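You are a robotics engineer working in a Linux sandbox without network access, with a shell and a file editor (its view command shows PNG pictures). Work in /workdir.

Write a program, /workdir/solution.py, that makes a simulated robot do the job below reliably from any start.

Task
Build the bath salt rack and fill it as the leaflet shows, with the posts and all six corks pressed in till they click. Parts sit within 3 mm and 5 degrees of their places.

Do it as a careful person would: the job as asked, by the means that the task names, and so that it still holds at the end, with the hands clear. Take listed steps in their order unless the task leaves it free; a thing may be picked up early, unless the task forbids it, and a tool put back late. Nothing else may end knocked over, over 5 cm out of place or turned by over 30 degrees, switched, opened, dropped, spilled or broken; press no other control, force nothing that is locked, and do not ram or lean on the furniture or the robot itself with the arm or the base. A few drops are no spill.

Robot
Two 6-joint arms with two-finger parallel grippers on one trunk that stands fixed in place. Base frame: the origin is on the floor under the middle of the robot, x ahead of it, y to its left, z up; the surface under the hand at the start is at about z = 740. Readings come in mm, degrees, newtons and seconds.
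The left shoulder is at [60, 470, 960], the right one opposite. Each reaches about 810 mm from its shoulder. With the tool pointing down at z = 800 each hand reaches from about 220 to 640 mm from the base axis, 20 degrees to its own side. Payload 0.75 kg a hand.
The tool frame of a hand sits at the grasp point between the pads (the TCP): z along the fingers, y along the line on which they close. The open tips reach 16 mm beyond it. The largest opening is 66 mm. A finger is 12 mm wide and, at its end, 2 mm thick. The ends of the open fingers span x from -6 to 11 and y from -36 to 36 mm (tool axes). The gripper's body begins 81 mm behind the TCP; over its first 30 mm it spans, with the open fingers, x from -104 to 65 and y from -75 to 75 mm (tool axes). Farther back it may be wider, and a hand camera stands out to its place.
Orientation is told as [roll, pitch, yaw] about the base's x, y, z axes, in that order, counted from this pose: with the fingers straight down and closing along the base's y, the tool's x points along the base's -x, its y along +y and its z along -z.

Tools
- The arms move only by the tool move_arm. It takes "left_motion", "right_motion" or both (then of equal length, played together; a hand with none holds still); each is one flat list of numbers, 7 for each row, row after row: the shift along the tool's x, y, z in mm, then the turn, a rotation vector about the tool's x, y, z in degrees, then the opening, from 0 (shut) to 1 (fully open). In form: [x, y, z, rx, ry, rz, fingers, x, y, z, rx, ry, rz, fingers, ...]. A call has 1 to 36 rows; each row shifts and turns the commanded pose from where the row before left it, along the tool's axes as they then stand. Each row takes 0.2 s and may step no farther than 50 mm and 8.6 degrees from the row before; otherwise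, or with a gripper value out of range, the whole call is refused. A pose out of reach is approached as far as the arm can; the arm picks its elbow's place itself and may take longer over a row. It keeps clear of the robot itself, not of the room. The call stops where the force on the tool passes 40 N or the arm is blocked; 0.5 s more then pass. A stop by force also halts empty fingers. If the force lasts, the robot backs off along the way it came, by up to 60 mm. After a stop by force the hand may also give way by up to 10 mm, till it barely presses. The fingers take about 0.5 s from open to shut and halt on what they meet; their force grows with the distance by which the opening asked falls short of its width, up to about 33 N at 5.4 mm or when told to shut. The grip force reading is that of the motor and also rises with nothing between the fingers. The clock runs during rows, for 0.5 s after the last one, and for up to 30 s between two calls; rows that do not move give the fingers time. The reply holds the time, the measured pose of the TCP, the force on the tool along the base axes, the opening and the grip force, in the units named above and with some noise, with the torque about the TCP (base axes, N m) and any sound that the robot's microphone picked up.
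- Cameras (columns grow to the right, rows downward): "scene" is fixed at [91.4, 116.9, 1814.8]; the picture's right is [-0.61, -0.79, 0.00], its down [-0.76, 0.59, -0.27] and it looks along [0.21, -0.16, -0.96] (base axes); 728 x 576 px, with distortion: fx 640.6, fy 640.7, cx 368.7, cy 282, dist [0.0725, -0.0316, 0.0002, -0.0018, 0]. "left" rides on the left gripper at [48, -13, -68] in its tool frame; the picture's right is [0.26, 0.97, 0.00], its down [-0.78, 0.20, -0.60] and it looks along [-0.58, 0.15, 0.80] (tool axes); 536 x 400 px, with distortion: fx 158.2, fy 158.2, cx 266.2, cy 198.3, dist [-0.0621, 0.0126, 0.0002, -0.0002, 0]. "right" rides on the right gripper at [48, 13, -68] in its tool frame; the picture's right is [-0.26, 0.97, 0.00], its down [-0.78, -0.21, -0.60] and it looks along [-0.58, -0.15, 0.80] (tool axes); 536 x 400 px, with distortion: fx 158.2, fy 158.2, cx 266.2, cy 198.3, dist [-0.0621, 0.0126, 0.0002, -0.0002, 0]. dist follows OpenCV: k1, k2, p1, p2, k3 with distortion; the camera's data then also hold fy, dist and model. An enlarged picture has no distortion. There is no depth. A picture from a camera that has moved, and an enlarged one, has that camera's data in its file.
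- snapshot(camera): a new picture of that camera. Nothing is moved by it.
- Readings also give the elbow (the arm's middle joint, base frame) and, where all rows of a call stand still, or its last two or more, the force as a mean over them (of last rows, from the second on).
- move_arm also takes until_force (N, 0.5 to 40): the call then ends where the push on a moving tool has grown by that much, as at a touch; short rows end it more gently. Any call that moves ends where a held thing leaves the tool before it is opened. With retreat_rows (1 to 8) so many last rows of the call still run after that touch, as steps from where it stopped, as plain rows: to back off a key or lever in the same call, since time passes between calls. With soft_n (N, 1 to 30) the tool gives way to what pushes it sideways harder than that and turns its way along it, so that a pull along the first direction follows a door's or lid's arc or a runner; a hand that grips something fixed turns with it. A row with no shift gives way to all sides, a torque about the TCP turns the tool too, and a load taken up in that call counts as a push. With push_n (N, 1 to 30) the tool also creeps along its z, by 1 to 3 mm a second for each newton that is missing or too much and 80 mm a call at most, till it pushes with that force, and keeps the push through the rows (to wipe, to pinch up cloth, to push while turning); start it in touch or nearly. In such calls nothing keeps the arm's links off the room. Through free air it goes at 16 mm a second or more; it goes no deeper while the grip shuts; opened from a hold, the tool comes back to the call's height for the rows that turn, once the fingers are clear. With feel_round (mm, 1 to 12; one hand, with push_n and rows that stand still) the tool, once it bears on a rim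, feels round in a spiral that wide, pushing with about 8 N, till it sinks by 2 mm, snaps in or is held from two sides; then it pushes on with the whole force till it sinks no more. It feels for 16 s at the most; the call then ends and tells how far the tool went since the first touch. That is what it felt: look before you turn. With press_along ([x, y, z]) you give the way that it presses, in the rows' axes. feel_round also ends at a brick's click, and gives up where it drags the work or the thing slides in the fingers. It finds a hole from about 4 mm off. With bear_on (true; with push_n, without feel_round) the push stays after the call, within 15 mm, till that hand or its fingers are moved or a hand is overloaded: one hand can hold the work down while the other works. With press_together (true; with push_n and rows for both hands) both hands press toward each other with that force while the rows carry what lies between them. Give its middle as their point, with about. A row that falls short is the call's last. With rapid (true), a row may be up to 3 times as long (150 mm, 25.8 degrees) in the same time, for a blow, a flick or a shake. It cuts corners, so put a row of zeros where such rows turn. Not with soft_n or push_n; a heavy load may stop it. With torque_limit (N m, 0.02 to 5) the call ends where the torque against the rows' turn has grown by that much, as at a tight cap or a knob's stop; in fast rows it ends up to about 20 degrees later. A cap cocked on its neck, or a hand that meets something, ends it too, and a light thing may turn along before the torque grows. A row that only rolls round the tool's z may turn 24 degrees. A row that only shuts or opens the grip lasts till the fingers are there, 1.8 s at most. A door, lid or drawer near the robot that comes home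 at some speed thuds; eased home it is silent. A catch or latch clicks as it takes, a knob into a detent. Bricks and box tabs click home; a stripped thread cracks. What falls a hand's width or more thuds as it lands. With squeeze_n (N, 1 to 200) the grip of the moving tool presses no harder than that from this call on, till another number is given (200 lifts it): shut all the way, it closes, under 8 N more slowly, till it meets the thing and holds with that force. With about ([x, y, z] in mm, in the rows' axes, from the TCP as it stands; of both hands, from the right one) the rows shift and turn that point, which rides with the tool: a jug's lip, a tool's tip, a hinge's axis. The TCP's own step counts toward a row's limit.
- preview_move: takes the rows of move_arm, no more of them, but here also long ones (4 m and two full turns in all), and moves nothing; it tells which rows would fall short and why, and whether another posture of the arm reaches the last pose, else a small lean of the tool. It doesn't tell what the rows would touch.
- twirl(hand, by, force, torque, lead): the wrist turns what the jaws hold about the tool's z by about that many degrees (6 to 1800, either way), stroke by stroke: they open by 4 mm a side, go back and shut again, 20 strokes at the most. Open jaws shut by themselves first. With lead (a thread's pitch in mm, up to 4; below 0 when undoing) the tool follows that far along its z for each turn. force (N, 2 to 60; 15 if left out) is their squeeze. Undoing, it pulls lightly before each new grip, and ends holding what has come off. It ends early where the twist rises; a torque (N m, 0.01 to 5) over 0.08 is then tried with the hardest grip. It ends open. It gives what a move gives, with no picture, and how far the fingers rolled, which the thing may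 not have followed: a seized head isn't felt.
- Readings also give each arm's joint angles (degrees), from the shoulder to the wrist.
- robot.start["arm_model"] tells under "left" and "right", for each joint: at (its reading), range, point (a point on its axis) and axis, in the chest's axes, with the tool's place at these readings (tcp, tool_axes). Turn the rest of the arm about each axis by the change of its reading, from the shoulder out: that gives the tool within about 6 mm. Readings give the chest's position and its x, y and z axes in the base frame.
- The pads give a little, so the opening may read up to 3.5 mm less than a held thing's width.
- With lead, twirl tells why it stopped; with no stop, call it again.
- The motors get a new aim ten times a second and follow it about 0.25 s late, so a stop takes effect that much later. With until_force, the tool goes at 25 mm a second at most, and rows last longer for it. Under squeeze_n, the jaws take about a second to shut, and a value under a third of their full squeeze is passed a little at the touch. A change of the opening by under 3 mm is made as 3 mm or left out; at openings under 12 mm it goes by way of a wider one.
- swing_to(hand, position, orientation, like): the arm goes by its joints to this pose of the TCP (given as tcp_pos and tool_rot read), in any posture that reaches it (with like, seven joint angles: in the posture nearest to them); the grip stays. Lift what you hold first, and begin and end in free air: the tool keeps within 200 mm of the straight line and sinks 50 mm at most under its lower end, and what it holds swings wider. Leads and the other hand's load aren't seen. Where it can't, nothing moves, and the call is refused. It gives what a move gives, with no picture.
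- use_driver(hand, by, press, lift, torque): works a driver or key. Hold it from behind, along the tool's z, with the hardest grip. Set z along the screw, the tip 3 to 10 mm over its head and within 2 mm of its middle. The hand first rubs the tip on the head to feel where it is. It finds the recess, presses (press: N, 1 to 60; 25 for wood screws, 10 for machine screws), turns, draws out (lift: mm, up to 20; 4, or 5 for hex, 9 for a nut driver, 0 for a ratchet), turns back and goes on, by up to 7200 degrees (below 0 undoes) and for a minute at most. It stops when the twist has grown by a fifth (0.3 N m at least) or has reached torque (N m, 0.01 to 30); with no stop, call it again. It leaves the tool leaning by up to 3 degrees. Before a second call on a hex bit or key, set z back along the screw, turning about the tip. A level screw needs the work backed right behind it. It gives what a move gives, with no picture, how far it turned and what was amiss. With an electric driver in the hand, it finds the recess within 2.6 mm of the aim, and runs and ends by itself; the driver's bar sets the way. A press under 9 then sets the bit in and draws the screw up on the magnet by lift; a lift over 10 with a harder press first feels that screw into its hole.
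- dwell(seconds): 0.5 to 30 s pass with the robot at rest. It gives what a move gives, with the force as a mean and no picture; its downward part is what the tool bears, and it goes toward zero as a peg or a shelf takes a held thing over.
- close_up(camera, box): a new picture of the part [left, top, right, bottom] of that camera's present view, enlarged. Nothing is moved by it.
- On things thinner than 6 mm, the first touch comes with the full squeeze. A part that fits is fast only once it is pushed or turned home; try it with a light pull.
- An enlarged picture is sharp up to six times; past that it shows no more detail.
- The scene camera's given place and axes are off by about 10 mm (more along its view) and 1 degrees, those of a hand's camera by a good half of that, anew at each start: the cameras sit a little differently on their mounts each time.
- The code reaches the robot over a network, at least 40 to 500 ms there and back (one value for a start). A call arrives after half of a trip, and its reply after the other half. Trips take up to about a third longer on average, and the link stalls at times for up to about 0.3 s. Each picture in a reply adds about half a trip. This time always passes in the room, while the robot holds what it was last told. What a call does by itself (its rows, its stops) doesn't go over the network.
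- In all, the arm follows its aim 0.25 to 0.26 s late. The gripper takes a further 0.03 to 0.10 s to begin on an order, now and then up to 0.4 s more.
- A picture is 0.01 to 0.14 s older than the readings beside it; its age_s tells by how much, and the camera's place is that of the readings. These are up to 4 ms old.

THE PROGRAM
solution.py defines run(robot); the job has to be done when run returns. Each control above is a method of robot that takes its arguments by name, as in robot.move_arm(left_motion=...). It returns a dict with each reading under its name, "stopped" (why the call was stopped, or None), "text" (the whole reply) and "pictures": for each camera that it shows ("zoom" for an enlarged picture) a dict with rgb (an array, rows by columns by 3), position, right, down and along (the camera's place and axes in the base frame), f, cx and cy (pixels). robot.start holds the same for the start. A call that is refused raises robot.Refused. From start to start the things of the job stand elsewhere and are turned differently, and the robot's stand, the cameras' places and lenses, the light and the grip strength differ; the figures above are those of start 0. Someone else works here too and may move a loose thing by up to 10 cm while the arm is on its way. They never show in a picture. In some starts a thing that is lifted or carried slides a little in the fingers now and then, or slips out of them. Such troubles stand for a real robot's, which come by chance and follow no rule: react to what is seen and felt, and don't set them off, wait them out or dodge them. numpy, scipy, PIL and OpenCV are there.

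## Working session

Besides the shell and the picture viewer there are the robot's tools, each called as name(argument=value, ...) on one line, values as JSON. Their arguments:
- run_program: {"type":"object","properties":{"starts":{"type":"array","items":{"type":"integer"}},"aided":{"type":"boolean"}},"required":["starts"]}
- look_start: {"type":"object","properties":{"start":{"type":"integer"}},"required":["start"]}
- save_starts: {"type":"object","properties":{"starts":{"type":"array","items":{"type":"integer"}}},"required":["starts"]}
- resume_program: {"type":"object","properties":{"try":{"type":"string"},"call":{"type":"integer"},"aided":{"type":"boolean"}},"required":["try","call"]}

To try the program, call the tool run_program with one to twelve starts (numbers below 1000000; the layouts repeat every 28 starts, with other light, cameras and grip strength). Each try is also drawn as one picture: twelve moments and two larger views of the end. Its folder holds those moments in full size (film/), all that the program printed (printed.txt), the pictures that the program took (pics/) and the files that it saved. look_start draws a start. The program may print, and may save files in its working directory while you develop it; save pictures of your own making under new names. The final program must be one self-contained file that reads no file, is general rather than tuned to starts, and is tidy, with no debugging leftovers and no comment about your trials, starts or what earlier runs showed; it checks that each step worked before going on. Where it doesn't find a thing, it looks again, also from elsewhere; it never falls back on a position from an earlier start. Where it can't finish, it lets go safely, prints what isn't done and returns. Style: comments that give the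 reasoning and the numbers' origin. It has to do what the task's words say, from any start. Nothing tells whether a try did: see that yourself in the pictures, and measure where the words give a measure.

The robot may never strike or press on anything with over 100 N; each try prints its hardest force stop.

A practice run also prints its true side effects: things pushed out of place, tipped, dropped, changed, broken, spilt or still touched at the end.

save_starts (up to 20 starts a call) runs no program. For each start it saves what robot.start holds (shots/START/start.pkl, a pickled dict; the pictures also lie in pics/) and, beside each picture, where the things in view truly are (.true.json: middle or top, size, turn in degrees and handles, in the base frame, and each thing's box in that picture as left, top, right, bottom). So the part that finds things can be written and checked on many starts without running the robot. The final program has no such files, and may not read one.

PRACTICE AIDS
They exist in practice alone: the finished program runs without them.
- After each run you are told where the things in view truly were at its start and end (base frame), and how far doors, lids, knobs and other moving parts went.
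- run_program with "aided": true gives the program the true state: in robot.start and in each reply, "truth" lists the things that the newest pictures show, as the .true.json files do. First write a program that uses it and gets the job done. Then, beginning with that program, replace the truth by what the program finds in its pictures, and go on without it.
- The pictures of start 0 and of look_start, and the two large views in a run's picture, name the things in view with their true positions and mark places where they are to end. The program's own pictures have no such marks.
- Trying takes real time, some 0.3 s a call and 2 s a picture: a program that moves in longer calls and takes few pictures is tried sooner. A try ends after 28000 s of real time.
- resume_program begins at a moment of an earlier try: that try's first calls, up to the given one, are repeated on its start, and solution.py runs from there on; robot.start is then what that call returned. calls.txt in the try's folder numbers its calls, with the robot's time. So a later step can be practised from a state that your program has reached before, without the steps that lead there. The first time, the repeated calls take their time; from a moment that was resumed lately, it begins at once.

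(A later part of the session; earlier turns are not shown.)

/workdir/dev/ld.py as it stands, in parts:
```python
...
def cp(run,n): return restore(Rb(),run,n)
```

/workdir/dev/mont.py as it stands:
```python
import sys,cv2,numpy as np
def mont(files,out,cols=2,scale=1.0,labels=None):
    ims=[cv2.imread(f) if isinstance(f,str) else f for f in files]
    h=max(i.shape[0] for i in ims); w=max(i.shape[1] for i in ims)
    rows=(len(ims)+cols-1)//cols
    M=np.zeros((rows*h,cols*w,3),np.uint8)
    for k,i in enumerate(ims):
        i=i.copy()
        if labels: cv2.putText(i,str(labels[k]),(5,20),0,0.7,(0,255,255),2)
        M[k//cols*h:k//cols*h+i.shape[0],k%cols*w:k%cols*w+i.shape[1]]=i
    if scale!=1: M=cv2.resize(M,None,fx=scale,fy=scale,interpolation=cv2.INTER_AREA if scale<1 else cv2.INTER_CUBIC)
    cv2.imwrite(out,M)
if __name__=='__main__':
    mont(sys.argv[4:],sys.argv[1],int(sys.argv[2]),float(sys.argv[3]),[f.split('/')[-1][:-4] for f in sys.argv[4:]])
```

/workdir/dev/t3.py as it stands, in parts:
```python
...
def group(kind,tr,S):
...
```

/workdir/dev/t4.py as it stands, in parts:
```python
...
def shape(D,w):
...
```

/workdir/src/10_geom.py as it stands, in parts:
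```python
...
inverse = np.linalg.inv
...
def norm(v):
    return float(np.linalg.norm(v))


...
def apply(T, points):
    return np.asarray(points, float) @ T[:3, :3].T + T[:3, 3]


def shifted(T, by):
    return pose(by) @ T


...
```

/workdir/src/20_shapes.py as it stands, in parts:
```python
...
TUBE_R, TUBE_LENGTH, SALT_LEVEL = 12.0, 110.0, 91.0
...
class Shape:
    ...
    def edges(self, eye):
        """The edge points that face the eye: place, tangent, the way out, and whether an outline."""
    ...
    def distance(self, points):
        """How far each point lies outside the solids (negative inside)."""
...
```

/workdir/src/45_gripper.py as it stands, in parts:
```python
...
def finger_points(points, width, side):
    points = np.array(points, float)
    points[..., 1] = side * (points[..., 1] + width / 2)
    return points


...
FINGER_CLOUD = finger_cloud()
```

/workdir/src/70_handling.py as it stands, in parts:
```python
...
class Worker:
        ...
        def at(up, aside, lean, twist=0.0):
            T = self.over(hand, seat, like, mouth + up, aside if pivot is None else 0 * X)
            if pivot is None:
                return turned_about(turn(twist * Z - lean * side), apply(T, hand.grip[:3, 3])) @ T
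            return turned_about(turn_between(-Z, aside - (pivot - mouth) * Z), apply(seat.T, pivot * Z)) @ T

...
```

View /tmp/m.png

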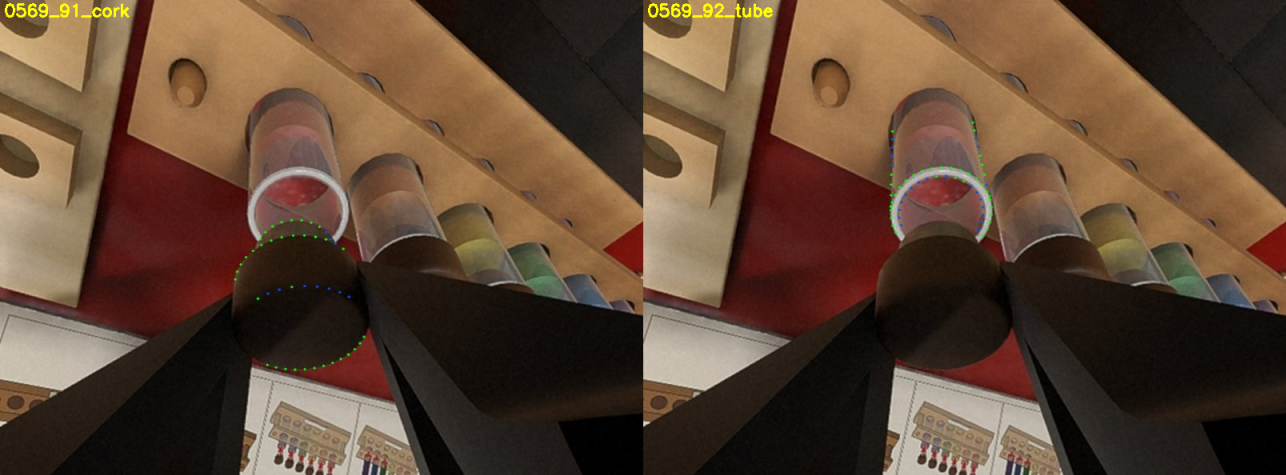

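```bash
cd /workdir && cat src/40_kin.py | sed -n 1,60p; cat > dev/st1.py <<'EOF'
import re,glob,sys,numpy as np
np.set_printoptions(suppress=True,precision=2,linewidth=200)
def vecs(l): return [np.array([float(x) for x in m.split()]) for m in re.findall(r'\[([-\d\.\se]+)\]',l)[1:]]
rows=[]
for f in sorted(glob.glob('runs/03[67]_*/log.txt')):
    q=None;prev=None
    for l in open(f):
        n=int(re.match(r'\[(\d+)\]',l).group(1)) if l.startswith('[') else None
        if ' travel ' in l: q=vecs(l)[1];side=l.split()[2];prev=None
        elif ' settle ' in l and 'gave up' not in l:
            v=vecs(l)
            if prev is not None and n==prev[0]+1 and prev[2]>1.4: rows.append((f,n,q,2*(v[2]-prev[1]),v[0][:3],prev[1]))
            prev=(n,v[2],np.linalg.norm(v[0][:3]*(1,1,.7)))
        elif 'enter' in l or 'locate' in l or 'width' in l: prev=None
Q=np.array([r[2] for r in rows]);E=np.array([r[3] for r in rows]);M=np.array([r[4] for r in rows]);TR=np.array([r[5] for r in rows])
print(len(rows))
for name,k,edges in(('elbow',2,[20,40,50,60,75,90,105,130]),('shoulder',1,[-20,10,25,35,45,52,58,70])):
    for a,b in zip(edges,edges[1:]):
        m=(Q[:,k]>=a)&(Q[:,k]<b)
        if m.sum()>5: print(name,a,b,m.sum(),'err mean',E[m].mean(0),'sd',E[m].std(0),'trim',TR[m].mean(0),'miss sd',M[m].std(0))
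EOF
python3 dev/st1.py
```

```text
# ----------------------------------------------------------------------------------------------
# The arms: waist, shoulder and elbow, then a wrist whose three axes meet in one point.
# ----------------------------------------------------------------------------------------------
class Linkage:
    """Kinematics of an arm.  Both arms' angles count the same way here: right-handed about +z or +y."""
    CRANK = np.degrees(np.arctan2(60, 300))     # the elbow sits 60 mm ahead of the upper arm's 300 mm line

    def __init__(self, model, chest):
        points = np.array(model['point'])
        self.shoulder = points[1] + chest
        self.upper, self.fore = norm(points[3] - points[1]), norm(points[5] - points[3])
        self.hand = norm(np.array(model['tcp']) - points[5])
        self.limits = np.delete(np.array(model['range']), 2, axis=0)    # the third joint is a dummy

    def frames(self, q):
        """The tool's pose, and a point and an axis for each joint."""
        waist = turn(q[0] * Z)
        elbow = self.shoulder + waist @ turn((q[1] + self.CRANK) * Y) @ Z * self.upper
        fore = waist @ turn((q[1] + q[2]) * Y)
        wrist = elbow + fore[:, 2] * self.fore
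        rolled = fore @ turn(q[3] * Z)
        R = rolled @ turn(q[4] * Y) @ turn(q[5] * Z)
        return (pose(wrist + R[:, 2] * self.hand, R), np.array([self.shoulder] * 2 + [elbow] + [wrist] * 3),
                np.array([Z, waist[:, 1], waist[:, 1], fore[:, 2], rolled[:, 1], R[:, 2]]))

    def forward(self, q):
        return self.frames(q)[0]

    def jacobian(self, q, point=None):
        """Motion of the point (mm) and turn of the tool (radians) for each radian of each joint."""
        T, points, axes = self.frames(q)
        return np.r_[np.cross(axes, (T[:3, 3] if point is None else point) - points).T, axes.T]

    def stretch(self, T):
        return norm(T[:3, 3] - T[:3, 2] * self.hand - self.shoulder)

    def angles(self, T):
        """The joint angles for a tool pose, elbow up; beyond its reach the arm just points there."""
        wrist = T[:3, 3] - T[:3, 2] * self.hand - self.shoulder
        d = min(norm(wrist), self.upper + self.fore - 0.1)
        rise = np.degrees(np.arccos((self.upper ** 2 + d ** 2 - self.fore ** 2) / (2 * self.upper * d)))
        drop = np.degrees(np.arccos((self.fore ** 2 + d ** 2 - self.upper ** 2) / (2 * self.fore * d)))
        lean = angle_between(Z, wrist)
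        M = (turn(heading(wrist) * Z) @ turn((lean + drop) * Y)).T @ T[:3, :3]
        return np.array([heading(wrist), lean - rise - self.CRANK, rise + drop + self.CRANK,
                         heading(M[:, 2]), angle_between(Z, M[:, 2]), heading((-M[2, 0], M[2, 1]))])


def trunk_gap(points):
    """How far points are from the beam that bears the arms, and from their bases; sized by preview_move's answers."""
    beam = points[:, [0, 2]] - (156, 872)
    base = np.c_[np.hypot(points[:, 0] - 60, np.abs(points[:, 1]) - 470) - 85, points[:, 2] - 1020]
    return np.min([np.linalg.norm(np.maximum(g, 0), axis=1) + np.minimum(g.max(axis=1), 0) for g in (beam, base)], axis=0)


1996
elbow 20 40 54 err mean [ 0.    0.01 -0.01 -0.1   0.03  0.07] sd [0.11 0.38 0.62 0.26 0.48 0.31] trim [ 0.13  0.09  0.44 -0.5  -0.28  0.48] miss sd [1.22 1.71 5.24]
elbow 40 50 251 err mean [ 0.01  0.02  0.03  0.02  0.01 -0.02] sd [0.13 0.37 0.58 0.33 0.43 0.37] trim [ 0.03 -0.02  0.37 -0.26 -0.07  0.11] miss sd [1.52 1.61 4.  ]
elbow 50 60 347 err mean [ 0.02 -0.02  0.03  0.05  0.01 -0.02] sd [0.12 0.25 0.43 0.31 0.31 0.33] trim [-0.02 -0.1   0.42 -0.12 -0.12  0.05] miss sd [1.36 1.34 2.8 ]
elbow 60 75 323 err mean [ 0.01 -0.04 -0.    0.02  0.    0.  ] sd [0.12 0.2  0.36 0.26 0.25 0.27] trim [-0.01 -0.12  0.36 -0.14 -0.05  0.05] miss sd [1.31 1.33 1.8 ]
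elbow 75 90 234 err mean [ 0.02 -0.06  0.04  0.07  0.01 -0.01] sd [0.13 0.19 0.3  0.29 0.24 0.29] trim [-0.07 -0.09  0.25 -0.13  0.06 -0.01] miss sd [1.21 1.27 1.68]
elbow 90 105 282 err mean [ 0.01 -0.04 -0.    0.04  0.03  0.  ] sd [0.15 0.19 0.24 0.36 0.21 0.34] trim [-0.06 -0.17  0.29 -0.17  0.03  0.02] miss sd [1.2  1.42 1.54]
elbow 105 130 414 err mean [ 0.   -0.02 -0.02 -0.03  0.05  0.02] sd [0.17 0.18 0.21 0.4  0.2  0.36] trim [-0.11 -0.16  0.24 -0.28  0.06  0.08] miss sd [1.22 1.52 1.14]
shoulder -20 10 175 err mean [ 0.04 -0.03  0.02 -0.    0.02  0.03] sd [0.18 0.19 0.2  0.34 0.2  0.35] trim [-0.1  -0.25  0.19 -0.14  0.2   0.09] miss sd [1.05 1.32 0.9 ]
shoulder 10 25 525 err mean [-0.01 -0.03 -0.02 -0.02  0.04  0.01] sd [0.16 0.19 0.22 0.39 0.2  0.36] trim [-0.1  -0.16  0.25 -0.26  0.06  0.06] miss sd [1.21 1.45 1.22]
shoulder 25 35 328 err mean [ 0.01 -0.04  0.01  0.    0.01  0.02] sd [0.15 0.19 0.28 0.31 0.24 0.32] trim [-0.06 -0.15  0.31 -0.23  0.    0.07] miss sd [1.3  1.35 1.74]
shoulder 35 45 441 err mean [ 0.01 -0.03  0.02  0.02  0.01  0.  ] sd [0.12 0.23 0.39 0.27 0.29 0.28] trim [-0.02 -0.07  0.32 -0.17 -0.03  0.03] miss sd [1.22 1.35 2.43]
shoulder 45 52 386 err mean [ 0.01 -0.01  0.03  0.01  0.01  0.  ] sd [0.13 0.32 0.52 0.31 0.38 0.33] trim [ 0.04 -0.06  0.42 -0.3  -0.11  0.18] miss sd [1.5  1.51 3.5 ]
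shoulder 52 58 129 err mean [ 0.02  0.02  0.05  0.12  0.   -0.08] sd [0.11 0.31 0.53 0.37 0.38 0.4 ] trim [-0.01 -0.15  0.58 -0.09 -0.24  0.06] miss sd [1.31 1.59 3.69]
shoulder 58 70 12 err mean [ 0.08  0.05 -0.02  0.25  0.05 -0.13] sd [0.15 0.46 0.57 0.62 0.35 0.61] trim [ 0.03 -0.26  0.86  0.03 -0.47  0.02] miss sd [1.98 1.7  4.18]
```

```bash
cd /workdir && ls runs/037_start156/v | grep -E "^01(4[0-9]|5[0-5])"; ./L 037_start156 140 160 170 | grep -v rival | head -24;  python3 dev/mont.py /tmp/m.png 2 0.7 $(ls runs/037_start156/v/014[3-9]* runs/037_start156/v/015[0-5]* | grep -v board | head -4)
```

```text
0140_41_foot.jpg
0140_42_rail.jpg
0143_43_tubeboard.jpg
0143_44_tube.jpg
0151_45_tubeboard.jpg
0151_46_tube.jpg
[140]   locate right foot 0.83 153 [-0.6  0.3  0.1  0.   0.  -0. ] [1.7 1.7 0.7 0.2 0.2 0.6]
[140]   refine rail 0.95 576 [-0.3  1.1 -0.8 -0.4  0.5 -0.2] [0.1 0.1 0.2 0.1 0.5 0. ]
[140] PROUD rail -0.03 False [-0.5 -0.4 57.3]
[140] DONE rail
[140] CHECKPOINT red tube
[140] plan red tube left 4.91 45.0 45.0 15.05 [ -43.8   33.9   94.8   57.5   44.5 -104.6]
[140]  travel right [ 260. -500. 1040.] 0.0 (0, 0) 16 [-10.5 -30.8 122.6   2.2  86.6 -10.2] None
[141]  travel left [511.2 184.4 904.6] 0.0 (0, 0) 16 [-43.8  27.4  92.7  50.5  49.  -94.5] None
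[143]   locate left tube board 0.68 409 [ 0.4  1.  -0.4  0.4  0.4  0.2] [1.8 1.7 1.3 0.3 0.3 0.4]
[143]   refine red tube 0.67 104 [-0.1 -0.   0.   0.  -0.1 -0. ] [0.4 0.3 0.3 0.2 0.3 1. ]
[144]     settle [ -1.4   6.8 -10.7] [0.5 1.1 0.8] [-0.3  0.5 -0.1  0.1  0.4 -0.3]
[145]     settle [ -2.2   5.7 -10.7] [0.6 1.3 0.5] [-0.1  0.9  0.2 -0.2  0.3 -0.2]
[146]     settle [ -2.3   4.2 -10. ] [-0.   0.9  1.1] [ 0.   1.3  0.4 -0.4  0.3 -0.7]
[147] TROUBLE the left hand rests on something
[147] CHECKPOINT trouble
[149] plan red tube left 5.42 45.0 45.06 60.26 [ -45.2   54.    54.3   38.3   89.  -114.8]
[149]  travel left [512.5 182.6 910.6] 0.0 (0, 0) 11 [ -45.2   49.7   50.9   38.4   94.7 -109.5] None
[151]   locate left tube board 0.76 571 [ 0.2 -0.4  0.2  0.  -0.  -0.1] [1.1 1.  1.1 0.2 0.3 0.2]
[151]   refine red tube 0.82 104 [-0.2  0.1  0.2  0.4 -0.   0. ] [0.2 0.4 0.2 0.3 0.2 1. ]
[152]     settle [-0.2  2.9 -0.6] [0.3 0.3 0.1] [-0.2  0.3  0.   0.2  0.3  0. ]
[153]     settle [1.6 0.3 3.2] [-0.1 -0.3 -0. ] [-0.1  0.2 -0.1  0.2  0.3  0.1]
[154]     settle [-1.1  1.6 -0.9] [ 0.2  0.3 -0. ] [-0.1  0.1  0.2  0.2  0.3  0.1]
[155]     settle [ 0.3  0.6 -1.6] [0.  0.1 0. ] [-0.1  0.2  0.2  0.2  0.2  0.1]
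[156]   locate left tube board 0.76 367 [-0.3  0.   0.8 -0.1  0.1 -0. ] [0.7 0.7 0.7 0.2 0.2 0.1]
```

```bash
cd /workdir && ./L 037_start152 390 432 170 | grep -vE "rival|settle|travel" | head -60; cat src/45_gripper.py | sed -n 1,40p
```

```text
[390]   sunk [ 0.9 -0.6  1.3] [ 5.   4.9 -1.1]
[391]   press 4 [ 0.8 -1.6  0.7] [7.5 7.1 7.8] 24.0
[392]   press 7 [-0.5 -2.2  0.5] [-1.7 -0.8 13.4] 24.0
[393]   press 10 [-0.7 -2.5  0.3] [-1.6  0.2 17.3] 24.0
[394]       ROBOT: heard: snap
[394]   press 13 [-0.9 -3.1 -1.8] [-3.5 -1.7 20.8] 24.0
[397] DONE cork of the yellow tube
[397] CHECKPOINT cork of the green tube
[397] plan cork right 0.85 20.0 15.45 176.2 [  25.5   45.4   75.9    3.3   71.2 -158.6]
[399]   locate right cork board 0.87 726 [-1.  -0.   0.3  0.1  0.3 -0.1] [1.3 1.3 1.  0.3 0.3 0.3]
[399]   refine cork 0.35 68 [ 0.7 -0.1 -0.1  1.7 -1.7  0.3] [0.4 0.3 0.7 1.8 2.1 4. ]
[399] TROUBLE the cork is not where it was
[399] CHECKPOINT trouble
[402]   locate right cork board 0.88 831 [ 0.9 -0.3 -0.2 -0.1 -0.2 -0. ] [1.2 1.2 1.1 0.3 0.3 0.3]
[404]   locate right cork board 0.95 832 [ 0.6  0.3  0.1  0.1 -0.   0. ] [1.  1.  0.9 0.2 0.2 0.2]
[404] CORK 2.02 [ 450.1 -452.4  752.1] 2.63 120.19
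[404] CORK 2.23 [ 409.4 -328.5  752. ] 1.38 -171.99
[404] CORK 1.77 [ 480.9 -259.6  762. ] 3.51 -164.53
[404] plan cork right 1.31 10.0 13.42 3.96 [ 30.9  32.1 101.8 -14.5  33.2  38. ]
[406]   locate right cork board 0.86 835 [ 0.5 -0.4  0.3 -0.  -0.   0. ] [1.1 1.  1.  0.2 0.2 0.2]
[406]   refine cork 0.55 65 [-0.9  0.4 -0.  -0.  -0.1 -0. ] [0.2 0.2 0.3 0.5 0.5 1. ]
[409]   locate right cork board 0.84 564 [ 0.2  0.   0.2 -0.  -0.1  0. ] [0.6 0.6 0.6 0.1 0.1 0.1]
[409]   refine cork 0.35 66 [-0.2 -0.2 -0.1  0.   0.1  0. ] [0.4 0.2 0.3 0.5 0.5 1. ]
[409] TROUBLE the cork is not where it was
[409] CHECKPOINT trouble
[413]   locate right cork board 0.88 844 [ 0.1 -0.3 -0.3 -0.1 -0.1 -0. ] [1.  1.  0.9 0.2 0.2 0.2]
[415]   locate right cork board 0.95 837 [ 0.5  0.3  0.1  0.1 -0.   0. ] [1.  1.  0.9 0.2 0.2 0.2]
[415] CORK 2.07 [ 450.5 -452.4  752.1] 2.62 121.26
[415] CORK 2.22 [ 409.7 -328.9  751.9] 1.81 140.82
[415] CORK 1.73 [ 481.2 -259.6  762. ] 3.99 -165.36
[415] plan cork right 2.2 20.0 17.38 141.07 [  22.2   42.6   81.8   12.3   64.3 -137.4]
[417]   locate right cork board 0.79 758 [-0.8  0.3  0.7  0.1  0.4 -0. ] [1.1 1.1 1.  0.3 0.3 0.2]
[417]   refine cork 0.43 69 [ 0.8 -0.2 -0.1  0.   0.6  0. ] [0.3 0.3 0.6 1.8 1.4 4. ]
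[417] TROUBLE the cork is not where it was
[417] CHECKPOINT trouble
[419]   locate right cork board 0.87 841 [ 0.5 -0.3 -0.3 -0.1 -0.2 -0. ] [1.1 1.1 1.  0.3 0.3 0.2]
[421]   locate right cork board 0.94 838 [ 0.5  0.3 -0.1  0.1 -0.   0. ] [1.  1.  0.9 0.2 0.2 0.2]
[421] CORK 2.1 [ 450.4 -452.3  752.1] 2.47 122.44
[421] CORK 2.22 [ 409.8 -328.7  751.9] 1.93 154.95
[421] CORK 1.66 [ 481.  -259.6  761.9] 3.41 -161.29
[423]   locate right cork board 0.87 879 [ 0.6 -0.8  0.4 -0.1  0.1 -0. ] [1.  1.  1.  0.2 0.3 0.2]
[425]   locate right cork board 0.84 757 [0.6 0.4 0.3 0.1 0.  0. ] [1.  1.  0.9 0.2 0.2 0.2]
[425] EXAMINED 1.75 (array([ 482. , -259.8,  761.5]), 6.941185683702602, 167.0688866208918)
[425] plan cork right 1.73 25.0 31.94 -14.58 [ 38.9  31.7 109.9 -60.5  29.  100.8]
[427]   locate right cork board 0.85 787 [ 0.  -0.7  0.3 -0.  -0.1 -0. ] [1.  1.  1.  0.2 0.2 0.2]
[427]   refine cork 0.59 59 [-1.   0.8 -0.4  0.9 -0.4  0.2] [0.6 0.3 0.5 1.5 1.2 4. ]
[430]   locate right cork board 0.79 512 [-0.3  0.3  0.2 -0.   0.   0. ] [0.6 0.6 0.6 0.2 0.2 0.1]
[430]   refine cork 0.7 56 [ 0.1 -0.3 -0.3  1.4  1.8  0.3] [0.7 0.2 0.3 1.1 0.7 4. ]
[430]   off by [-1.3  0.   0.4]
[431]   width 24.6
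# The gripper in its tool frame.  The fingers were triangulated in the hand cameras' pictures; y counts
# from a finger's pad.  The other parts are boxes (x, y, z ranges) round what the scene camera shows.
FULL_OPENING = 66.0
TIP_Z, TIP_X = 16.3, (-2.2, 7.6)
PAD_X = sum(TIP_X) / 2
FINGER_PARTS = [
    [(x, y, TIP_Z) for x in TIP_X for y in (0, 2.1)] + [(x, y, -40) for x in (-23, 19) for y in (5, 26.5)],
    [(x, y, z) for x, z in ((19, -40), (26, -47), (26, -57), (17, -81), (-23, -40), (-27, -54), (-22, -81))
     for y in (6, 27)]]
FINGER_EDGES = [((TIP_X[1], 0, TIP_Z), (TIP_X[0], 0, TIP_Z)), ((TIP_X[0], 0, TIP_Z), (-23.5, 6, -42.7)),
                ((TIP_X[1], 2.1, TIP_Z), (18.2, 24.6, -35.7))]
BODY_PARTS = [((-38, 30), (-75, 75), (-112, -81)),       # the fingers' slide
              ((-32, 32), (-32, 32), (-230, -112)),      # motor and wrist
              ((-106, -32), (-28, 28), (-160, -81))]     # the bracket opposite the camera
CAMERA_BOX = ((42, 68), (-12, 12), (-90, -62))           # y from the camera's own place


def finger_points(points, width, side):
    points = np.array(points, float)
    points[..., 1] = side * (points[..., 1] + width / 2)
    return points


def finger_outline(width):
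    """The fingers' edges that stand out against the background, as a thing that can be fitted."""
    shape = Shape()
    for side in (1, -1):
        for a, b in finger_points(FINGER_EDGES, width, side):
            shape.line(a, b, X - Z, X - Z)
    return Thing('fingers', np.eye(4), shape=shape)


def finger_mask(picture, tool, width, margin):
    """1 for the pixels whose rays meet a finger that is grown by the margin."""
    step = 4
    columns, rows = [np.arange(step / 2 - 0.5, n, step) for n in picture.size]
    rays = picture.rays(np.stack(np.meshgrid(columns, rows), axis=-1)) @ tool[:3, :3]
    eye, mask = apply(inverse(tool), picture.eye), np.zeros(len(rays), bool)
    for side in (1, -1):
        for part in FINGER_PARTS:
```

```bash
cd /workdir && python3 dev/mont.py /tmp/m.png 3 0.55 runs/037_start152/v/0399*_cork.jpg runs/037_start152/v/0409*_cork.jpg runs/037_start152/v/0417*_cork.jpg runs/037_start142/v/0396*_cork.jpg runs/037_start155/v/0481*_cork.jpg runs/037_start148/v/0046*_cork.jpg; for a in "142 396" "155 481" "148 46"; do set -- $a; grep -E "^\[$2\]" runs/037_start$1/log.txt | cut -c1-140 | grep -v CHECK; done; cat src/30_vision.py | sed -n 60,207p
```

```text
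[396]   locate right cork board 0.71 283 [-0.4 -0.1  0.5  0.   0.2  0. ] [0.6 0.6 0.6 0.2 0.2 0.1]
[396]   refine cork 0.42 71 [-0.5  0.9  0.1 -0.1 -0.   0. ] [0.3 0.2 0.3 0.5 0.5 1. ]
[396] TROUBLE the cork is not where it was
[481]   locate right cork board 0.66 420 [-0.1 -0.   0.3 -0.1  0.   0. ] [0.6 0.6 0.6 0.1 0.2 0.1]
[481]   refine cork 0.44 62 [-0.2  0.1 -0.2  0.   0.1 -0. ] [0.3 0.2 0.3 0.5 0.5 1. ]
[481] TROUBLE the cork is not where it was
[46]   locate right cork board 0.63 245 [ 0.2 -0.  -0.3  0.  -0.1 -0.1] [1.3 1.2 1.1 0.3 0.3 0.2]
[46]   refine cork 0.0 47 [-0.  0. -0. -0. -0. -0.] [1.4 1.4 0.3 0.5 0.5 1. ]
[46] TROUBLE the cork is not where it was
[46]  travel right [ 423.9 -347.  1003.8] 0.0 (0, 0) 15 [ 22.9  -3.8 106.8  -9.2  62.9  22.3] None


class Edges:
    """The edge points of some things that a picture should show, and what it shows around them."""

    def __init__(self, picture, things, others):
        self.picture, parts, eye = picture, [], picture.eye
        for thing in things:
            place, tangent, out, outline = thing.shape.edges(apply(inverse(thing.T), eye))
            R = thing.T[:3, :3].T
            parts.append((apply(thing.T, place), tangent @ R, out @ R, outline,
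                          (place[:, 2] < 0.1) & (thing.kind in ON_TABLE)))
        place, tangent, out, outline, low = [np.concatenate(column) for column in zip(*parts)]
        pixels = picture.project(place)
        keep = picture.shows(pixels) if len(place) else np.zeros(0, bool)
        rays = place[keep] - eye
        keep[keep] = (first_hit(things, eye, rays, -0.3) > 0.995) & (first_hit(others, eye, rays, 0.5) > 0.98)
        self.place, self.pixels, self.count = place[keep], pixels[keep], int(keep.sum())
        along = picture.project(self.place + 0.1 * tangent[keep]) - self.pixels
        # Points that crowd together in the picture tell no more than one in every three pixels.
        self.weight = np.minimum(1, np.linalg.norm(along, axis=1) * 10 * SPACING / 3)
        # An edge that lies on the table is lost in its own shadow: good to search by, but not to measure.
        self.weight *= np.where(low[keep], 0.15, 1.0)
        self.normal = unit(along) @ np.array([[0.0, 1], [-1, 0]])
        outward = picture.project(self.place + 0.1 * out[keep]) - self.pixels
        self.normal *= np.where(np.sum(outward * self.normal, axis=1) < 0, -1, 1)[:, None]
        beyond = self.place + 1.5 * unit(out[keep]) - eye
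        self.on_table = outline[keep] & np.isinf(first_hit(list(things) + list(others), eye, beyond))

    def jacobian(self, pivot):
        """Pixels across each edge per mm of shift and per degree of turn about the pivot."""
        shift = np.stack([np.sum((self.picture.project(self.place + 0.1 * axis) - self.pixels) * self.normal, axis=1)
                          for axis in np.eye(3)], axis=1) * 10
        return np.c_[shift, np.radians(np.cross(self.place - pivot, shift))]

    def profiles(self, offsets):
        """At these offsets across each edge: the slope along it, and how much of an edge it is (0..1)."""
        picture = self.picture
        grid = self.pixels[:, None] + offsets[None, :, None] * self.normal[:, None]
        gx, gy = [picture.sample(layer, grid) for layer in picture.slopes]
        nx, ny = self.normal[:, 0, None, None], self.normal[:, 1, None, None]
        across, along = gx * nx + gy * ny, gy * nx - gx * ny
        slope = np.linalg.norm(across[..., :3], axis=-1)
        clean = np.maximum(slope - 1.5 * np.linalg.norm(along[..., :3], axis=-1), 0)
        contrast = clean / picture.sample(picture.light, grid, 255.0)
        reddening = np.maximum(across[..., 3] - 1.5 * np.abs(along[..., 3]), 0)
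        # Half marks go to a slope of 4 % of the brightness a pixel, about four times the grain.
        strength = contrast ** 2 / (contrast ** 2 + 0.04 ** 2)
        to_red = reddening ** 2 / (reddening ** 2 + 0.06 ** 2)
        strength = np.where(self.on_table[:, None], 0.5 * strength + 0.5 * to_red, strength)
        seen = picture.shows(grid, 1)
        return slope * seen, strength * seen

    def nearest(self, reach):
        """Offset and strength of the best edge within reach of each point."""
        offsets = np.arange(-reach - 0.5, reach + 0.6, 0.5)
        slope, strength = self.profiles(offsets)
        before, here, after = slope[:, :-2], slope[:, 1:-1], slope[:, 2:]
        strength = np.where((here > before) & (here >= after), strength[:, 1:-1], 0)
        best = np.argmax(strength * np.exp(-(offsets[1:-1] / reach) ** 2), axis=1)
        a, b, c, strength = [v[np.arange(self.count), best] for v in (before, here, after, strength)]
        return offsets[best + 1] + 0.25 * np.clip((c - a) / np.maximum(2 * b - a - c, 1e-6), -1, 1), strength


class Fit:
    """Moves things as one rigid body until their edges lie on those of the pictures.

    spread: the doubt about their pose, as a 6 x 6 matrix whose columns are one-sigma steps about the pivot.
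    The things get their new poses; move is the rigid motion that they made, match the share of
    their edges that was found, and doubt what is left of the spread, as a covariance.
    """
    random = np.random.default_rng(0)

    def __init__(self, pictures, things, others, pivot, spread, search=True):
        self.pictures, self.things, self.others = pictures, things, others
        self.pivot, self.spread = np.asarray(pivot, float), spread
        self.began = [thing.T for thing in things]
        self.state = np.zeros(spread.shape[1])
        self.move, self.match, self.count = np.eye(4), 0.0, 0
        self.doubt = spread @ spread.T
        scatter = np.eye(len(self.state))
        for _ in range(4 * search):
            scatter = self._search(scatter)
            if scatter is None:
                break
        for reach in (3.0, 2.5, 2.0, 1.5, 1.5):
            self._polish(reach)

    def _set(self, state):
        self.state = state
        self.move = nudged(pose(self.pivot), self.spread @ state) @ pose(-self.pivot)
        for thing, T in zip(self.things, self.began):
            thing.T = self.move @ T

    def _edges(self):
        views = [e for e in (Edges(p, self.things, self.others) for p in self.pictures) if e.count]
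        if sum(e.count for e in views) < 10:
            return [], None, None
        pivot = apply(self.move, self.pivot)
        return (views, np.concatenate([e.jacobian(pivot) for e in views]) @ self.spread,
                np.concatenate([e.weight for e in views]))

    def _search(self, scatter):
        """Tries many poses at once on the edge profiles and narrows down round the best of them."""
        views, J, weight = self._edges()
        if not views:
            return None
        sway = np.sqrt(np.mean(np.sum((J @ scatter) ** 2, axis=1)))
        if sway < 1.0:
            return None
        reach = int(min(80, 3 * sway + 4))
        profile = np.concatenate([e.profiles(np.arange(-reach, reach + 1.0))[1] for e in views])
        some = self.random.choice(len(J), min(len(J), 300), replace=False, p=weight / weight.sum())
        J, profile, mean = J[some], profile[some].astype(np.float32), np.zeros(len(self.state))
        for _ in range(2):
            # The profiles are widened to the gaps between the trials, so that none falls through.
            width = max(1.0, 0.25 * np.sqrt(np.mean(np.sum((J @ scatter) ** 2, axis=1))))
            wide = cv2.dilate(profile, np.ones((1, 2 * int(width / 2) + 1), np.uint8))
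            wide = np.pad(cv2.GaussianBlur(wide, (2 * int(2 * width) + 1, 1), 0.7 * width), ((0, 0), (1, 1)))
            trials = mean + self.random.standard_normal((3000, len(mean))) @ scatter.T
            column = np.clip(np.rint(trials @ J.T).astype(int) + reach + 1, 0, 2 * reach + 2)
            score = wide[np.arange(len(J)), column].mean(axis=1)
            score -= 0.004 * np.sum((self.state + trials) ** 2, axis=1)
            best = trials[np.argsort(-score)[:30]]
            mean = best[:6].mean(axis=0)
            scatter = np.linalg.cholesky((best - mean).T @ (best - mean) / len(best) + 0.03 * scatter @ scatter.T)
        self._set(self.state + mean)
        return scatter

    def _polish(self, reach):
        views, J, weight = self._edges()
        if not views:
            self.match = self.count = 0
            return
        offset, strength = [np.concatenate(v) for v in zip(*[e.nearest(reach) for e in views])]
        step = np.zeros(len(self.state))
        for _ in range(4):
            miss = offset - J @ step
            # Neighbours share their errors, so each point counts as if it were off by a whole pixel.
            w = weight * strength / (1 + (miss / (0.4 * reach)) ** 2) ** 2
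            H = J.T @ (J * w[:, None]) + np.eye(len(step))
            step = np.linalg.solve(H, J.T @ (w * offset) - self.state)
        self._set(self.state + step)
        self.count = float(weight.sum())
        self.match = float(np.sum(weight * (strength > 0.25) * (np.abs(miss) < 1.0)) / self.count)
        self.doubt = self.spread @ np.linalg.inv(H) @ self.spread.T
```

View /tmp/m.png

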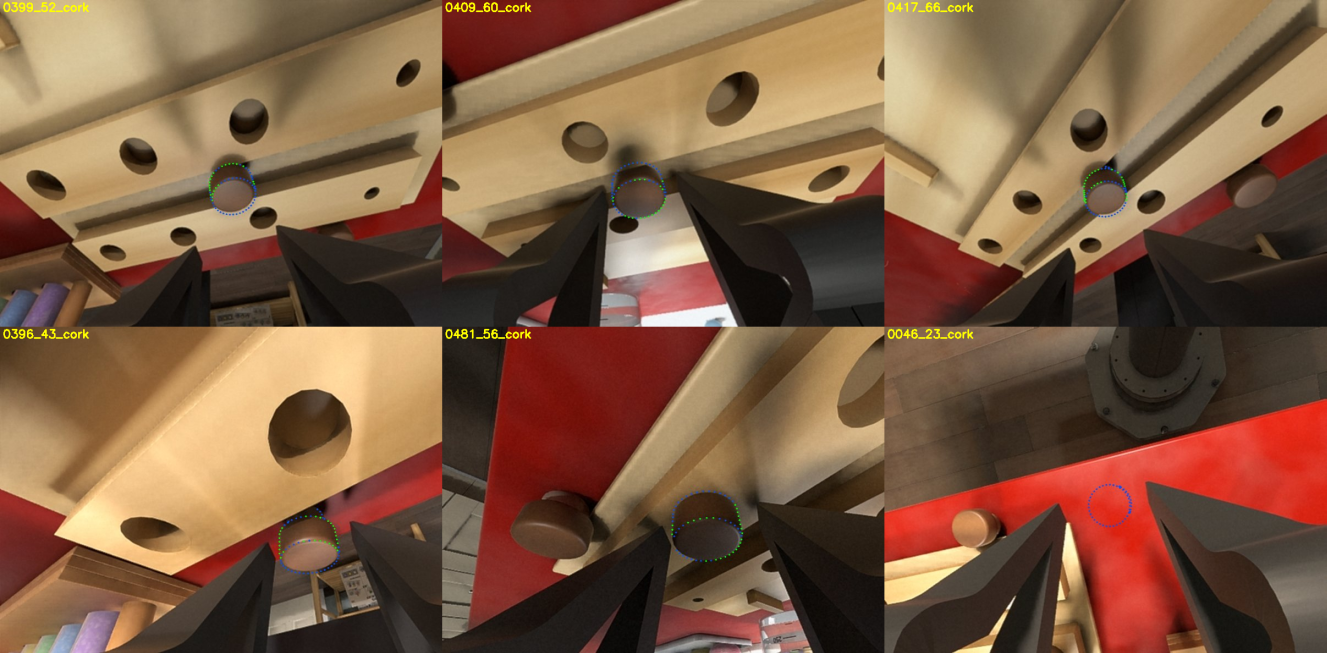

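```bash
cd /workdir && cat dev/ld.py; cat > dev/t30.py <<'EOF'
exec(open('dev/ld.py').read())
J=cp('037_start156',147);W=J.world;h=W.left
T=h.T;print('q',h.q,'tcp',T[:3,3],'width',h.width,'force',h.force)
print('attempt/fail',J.worker.failures[-1][:3,3])
for up in (0,-10,-28):
    Tt=shifted(T,up*Z)
    parts={'f+':finger_points(FINGER_CLOUD,h.width,1),'f-':finger_points(FINGER_CLOUD,h.width,-1),'body':h.body}
    for k,p in parts.items():
        P=apply(Tt,p)
        for t in W.things:
            d=t.shape.distance(apply(inverse(t.T),P))
            if d.min()<22: print(up,k,t.name,round(d.min(),1),p[d.argmin()],'tube top in tool',apply(inverse(Tt),t.at(0,0,TUBE_LENGTH)) if t.kind=='tube' else '')
EOF
python3 dev/t30.py; grep -n "^1[34][0-9]\|^14[0-9]" runs/037_start156/calls.txt | cut -c1-100 | sed -n 10,20p; ls runs/037_start156/film | head -20
```

```text
import pickle,time,sys,glob,os
exec(open('/workdir/solution.py').read().replace("LOG=open('log.txt','w')","LOG=sys.stdout"))
class Rb: pass
def cp(run,n): return restore(Rb(),run,n)
q [ -44.3   31.2   93.9   55.6   45.8 -100.3] tcp [511.6 177.8 873.2] width 35.9 force [-0.3 -0.2 -2.1]
attempt/fail [511.2 184.4 844.6]
0 f+ red tube -0.7 [ 7.6 17.9 16.3] tube top in tool [ 8.4  7.3 14.5]
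0 f- red tube 13.3 [  7.6 -17.9  16.3] tube top in tool [ 8.4  7.3 14.5]
0 body blue tube 20.4 [ 68.   -0.1 -62. ] tube top in tool [ 69.   28.1 -48.5]
0 body orange tube 18.6 [ 68.  -24.1 -62. ] tube top in tool [ 82.3 -49.7 -61.4]
-10 f+ red tube -1.2 [ 7.6 17.9 16.3] tube top in tool [1.2 7.2 7.6]
-10 f- red tube 13.3 [  7.6 -17.9  16.3] tube top in tool [1.2 7.2 7.6]
-10 body blue tube 17.6 [ 68.   -0.1 -62. ] tube top in tool [ 61.8  28.1 -55.4]
-10 body orange tube 15.4 [ 68.  -24.1 -62. ] tube top in tool [ 75.1 -49.7 -68.4]
-28 f+ blue tube 16.0 [ 26.   23.9 -65.5] tube top in tool [ 48.8  27.9 -67.9]
-28 f+ red tube -1.2 [ 7.6 17.9 16.3] tube top in tool [-11.7   7.1  -4.9]
-28 f- red tube 13.3 [  7.6 -17.9  16.3] tube top in tool [-11.7   7.1  -4.9]
-28 body blue tube 16.1 [ 55.   -0.1 -62. ] tube top in tool [ 48.8  27.9 -67.9]
-28 body orange tube 13.8 [ 68.  -24.1 -71.3] tube top in tool [ 62.1 -49.9 -80.9]
139:139 323.4 s close_up
140:140 324.0 s snapshot
141:141 331.5 s move_arm
142:142 336.6 s move_arm
143:143 337.0 s close_up
144:144 340.1 s move_arm
145:145 342.8 s move_arm
146:146 345.5 s move_arm
147:147 346.8 s move_arm
148:148 348.5 s move_arm
149:149 351.2 s move_arm
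00_0s.png
01_41s.png
02_89s.png
03_131s.png
04_187s.png
05_263s.png
06_331s.png
07_464s.png
08_643s.png
09_796s.png
10_933s.png
11_1051s.png
```

```bash
cd /workdir && cat >> dev/st1.py <<'EOF'
print()
for a,b in((20,52),(52,70),(70,130)):
    m=(Q[:,2]>=a)&(Q[:,2]<b);e=E[m][:,[1,2,4]]
    w,v=np.linalg.eigh(np.cov(e.T));print(a,b,m.sum(),'sd',np.sqrt(w),'\n',v.T,'\n |z| pct',np.percentile(np.abs(M[m][:,2]),[50,75,90,97]))
    # serial correlation
    idx=[i for i in np.where(m)[0] if i+1<len(rows) and rows[i+1][0]==rows[i][0] and rows[i+1][1]==rows[i][1]+1]
    print(' serial z',np.corrcoef(M[idx,2],M[np.array(idx)+1,2])[0,1],'joints',[round(np.corrcoef(E[idx,k],E[np.array(idx)+1,k])[0,1],2) for k in range(6)])
EOF
python3 dev/st1.py | tail -19; grep -c "gave up" runs/037_*/log.txt | tr '\n' ' '; ./L 037_start148 311 322 150 | grep -E "settle|enter"
```

```text
20 52 350 sd [0.21 0.33 0.7 ] 
 [[ 0.21  0.59  0.78]
 [ 0.95  0.08 -0.31]
 [-0.24  0.8  -0.55]] 
 |z| pct [2.8  4.88 6.82 8.9 ]
 serial z -0.391759831386309 joints [np.float64(-0.13), np.float64(-0.2), np.float64(-0.25), np.float64(0.04), np.float64(-0.27), np.float64(-0.13)]
52 70 537 sd [0.16 0.23 0.47] 
 [[ 0.57  0.53  0.63]
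 [ 0.79 -0.15 -0.59]
 [ 0.22 -0.83  0.5 ]] 
 |z| pct [1.4 2.5 3.9 5.2]
 serial z -0.23679061728519424 joints [np.float64(0.0), np.float64(0.05), np.float64(-0.09), np.float64(0.12), np.float64(-0.15), np.float64(-0.11)]
70 130 1018 sd [0.15 0.19 0.29] 
 [[-0.59 -0.58 -0.56]
 [ 0.76 -0.16 -0.63]
 [ 0.28 -0.8   0.53]] 
 |z| pct [0.9  1.5  2.3  3.35]
 serial z 0.16379023048324443 joints [np.float64(0.01), np.float64(0.21), np.float64(-0.1), np.float64(0.52), np.float64(-0.16), np.float64(0.08)]
runs/037_start142/log.txt:5 runs/037_start143/log.txt:0 runs/037_start145/log.txt:4 runs/037_start148/log.txt:1 runs/037_start150/log.txt:6 runs/037_start152/log.txt:1 runs/037_start155/log.txt:6 runs/037_start156/log.txt:1 runs/037_start157/log.txt:1 runs/037_start162/log.txt:3 runs/037_start164/log.txt:6 runs/037_start165/log.txt:7 [315]     settle [-3.4  1.  -4.7] [ 0.2  0.5 -0.4] [ 0.2 -0.5  0.9 -0.5 -0.7  0.6]
[316]     settle [-1.4 -0.5 -2.2] [-0.1  0.  -0.3] [ 0.1 -0.5  1.2 -0.6 -0.9  0.8]
[318]     settle [-1.5  1.5 -1.6] [0.3 0.3 0.2] [ 0.1 -0.5  1.3 -0.5 -0.8  0.7]
[319]     settle [-2.2 -0.3 -4.3] [ 0.1  0.2 -0.2] [ 0.1 -0.5  1.6 -0.6 -1.1  0.7]
[320]     settle [-0.3  0.5  2.3] [-0.1  0.1 -0.1] [ 0.1 -0.6  1.6 -0.7 -1.   0.8]
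[321]     settle [-1.7  0.1 -0.4] [ 0.2  0.2 -0.1] [ 0.1 -0.6  1.5 -0.8 -0.7  0.9]
[322]     settle [ 0.4 -1.4  4.8] [-0.2 -0.2 -0. ] [ 0.  -0.6  1.2 -0.7 -0.6  0.8]
```

```bash
cd /workdir && cat > dev/st2.py <<'EOF'
import re,glob,sys,numpy as np
def vecs(l): return [np.array([float(x) for x in m.split()]) for m in re.findall(r'\[([-\d\.\se]+)\]',l)[1:]]
out=[]
for f in sorted(glob.glob('runs/03[67]_*/log.txt')+glob.glob('runs/027_*/log.txt')):
    s=0;k=0;last=-9;seq=[]
    for l in open(f):
        if ' settle ' in l:
            n=int(re.match(r'\[(\d+)\]',l).group(1));z=vecs(l)[0][2]
            if n!=last+1: s=0;seq=[]
            s=(s-z)*(z<-3.5);seq.append(z);last=n
            if s>12 and len(seq)>1: out.append((round(s,1),f[5:17],n,[float(v) for v in seq]))
for o in sorted(out,reverse=True)[:22]: print(o)
EOF
python3 dev/st2.py
```

```text
(np.float64(110.9), '027_start103', 63, [-55.5, -55.4])
(np.float64(104.7), '027_start103', 79, [-52.4, -52.3])
(np.float64(98.4), '027_start103', 71, [-49.7, -48.7])
(np.float64(89.4), '027_start103', 87, [-45.8, -43.6])
(np.float64(83.4), '027_start103', 94, [-42.7, -40.7])
(np.float64(76.5), '027_start103', 101, [-38.0, -38.5])
(np.float64(42.7), '027_start102', 352, [-14.3, -14.2, -14.2])
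(np.float64(41.6), '027_start102', 358, [-14.0, -13.8, -13.8])
(np.float64(38.6), '027_start102', 451, [-16.6, -12.4, -9.6])
(np.float64(37.6), '027_start102', 364, [-13.8, -13.1, -10.7])
(np.float64(33.0), '027_start102', 371, [-13.1, -10.0, -9.9])
(np.float64(31.4), '037_start156', 146, [-10.7, -10.7, -10.0])
(np.float64(29.0), '027_start102', 450, [-16.6, -12.4])
(np.float64(28.5), '027_start102', 351, [-14.3, -14.2])
(np.float64(27.8), '027_start102', 357, [-14.0, -13.8])
(np.float64(26.9), '027_start102', 363, [-13.8, -13.1])
(np.float64(23.1), '027_start102', 370, [-13.1, -10.0])
(np.float64(22.3), '027_start99/', 90, [-3.0, 4.4, 3.7, -10.3, -4.3, -7.7])
(np.float64(21.4), '037_start156', 145, [-10.7, -10.7])
(np.float64(17.5), '027_start88/', 86, [-8.9, -8.6])
(np.float64(17.3), '027_start96/', 86, [-7.4, -9.9])
(np.float64(16.9), '036_start105', 270, [3.6, 4.1, 3.4, -1.9, -5.6, 3.1, -9.9, -7.0])
```

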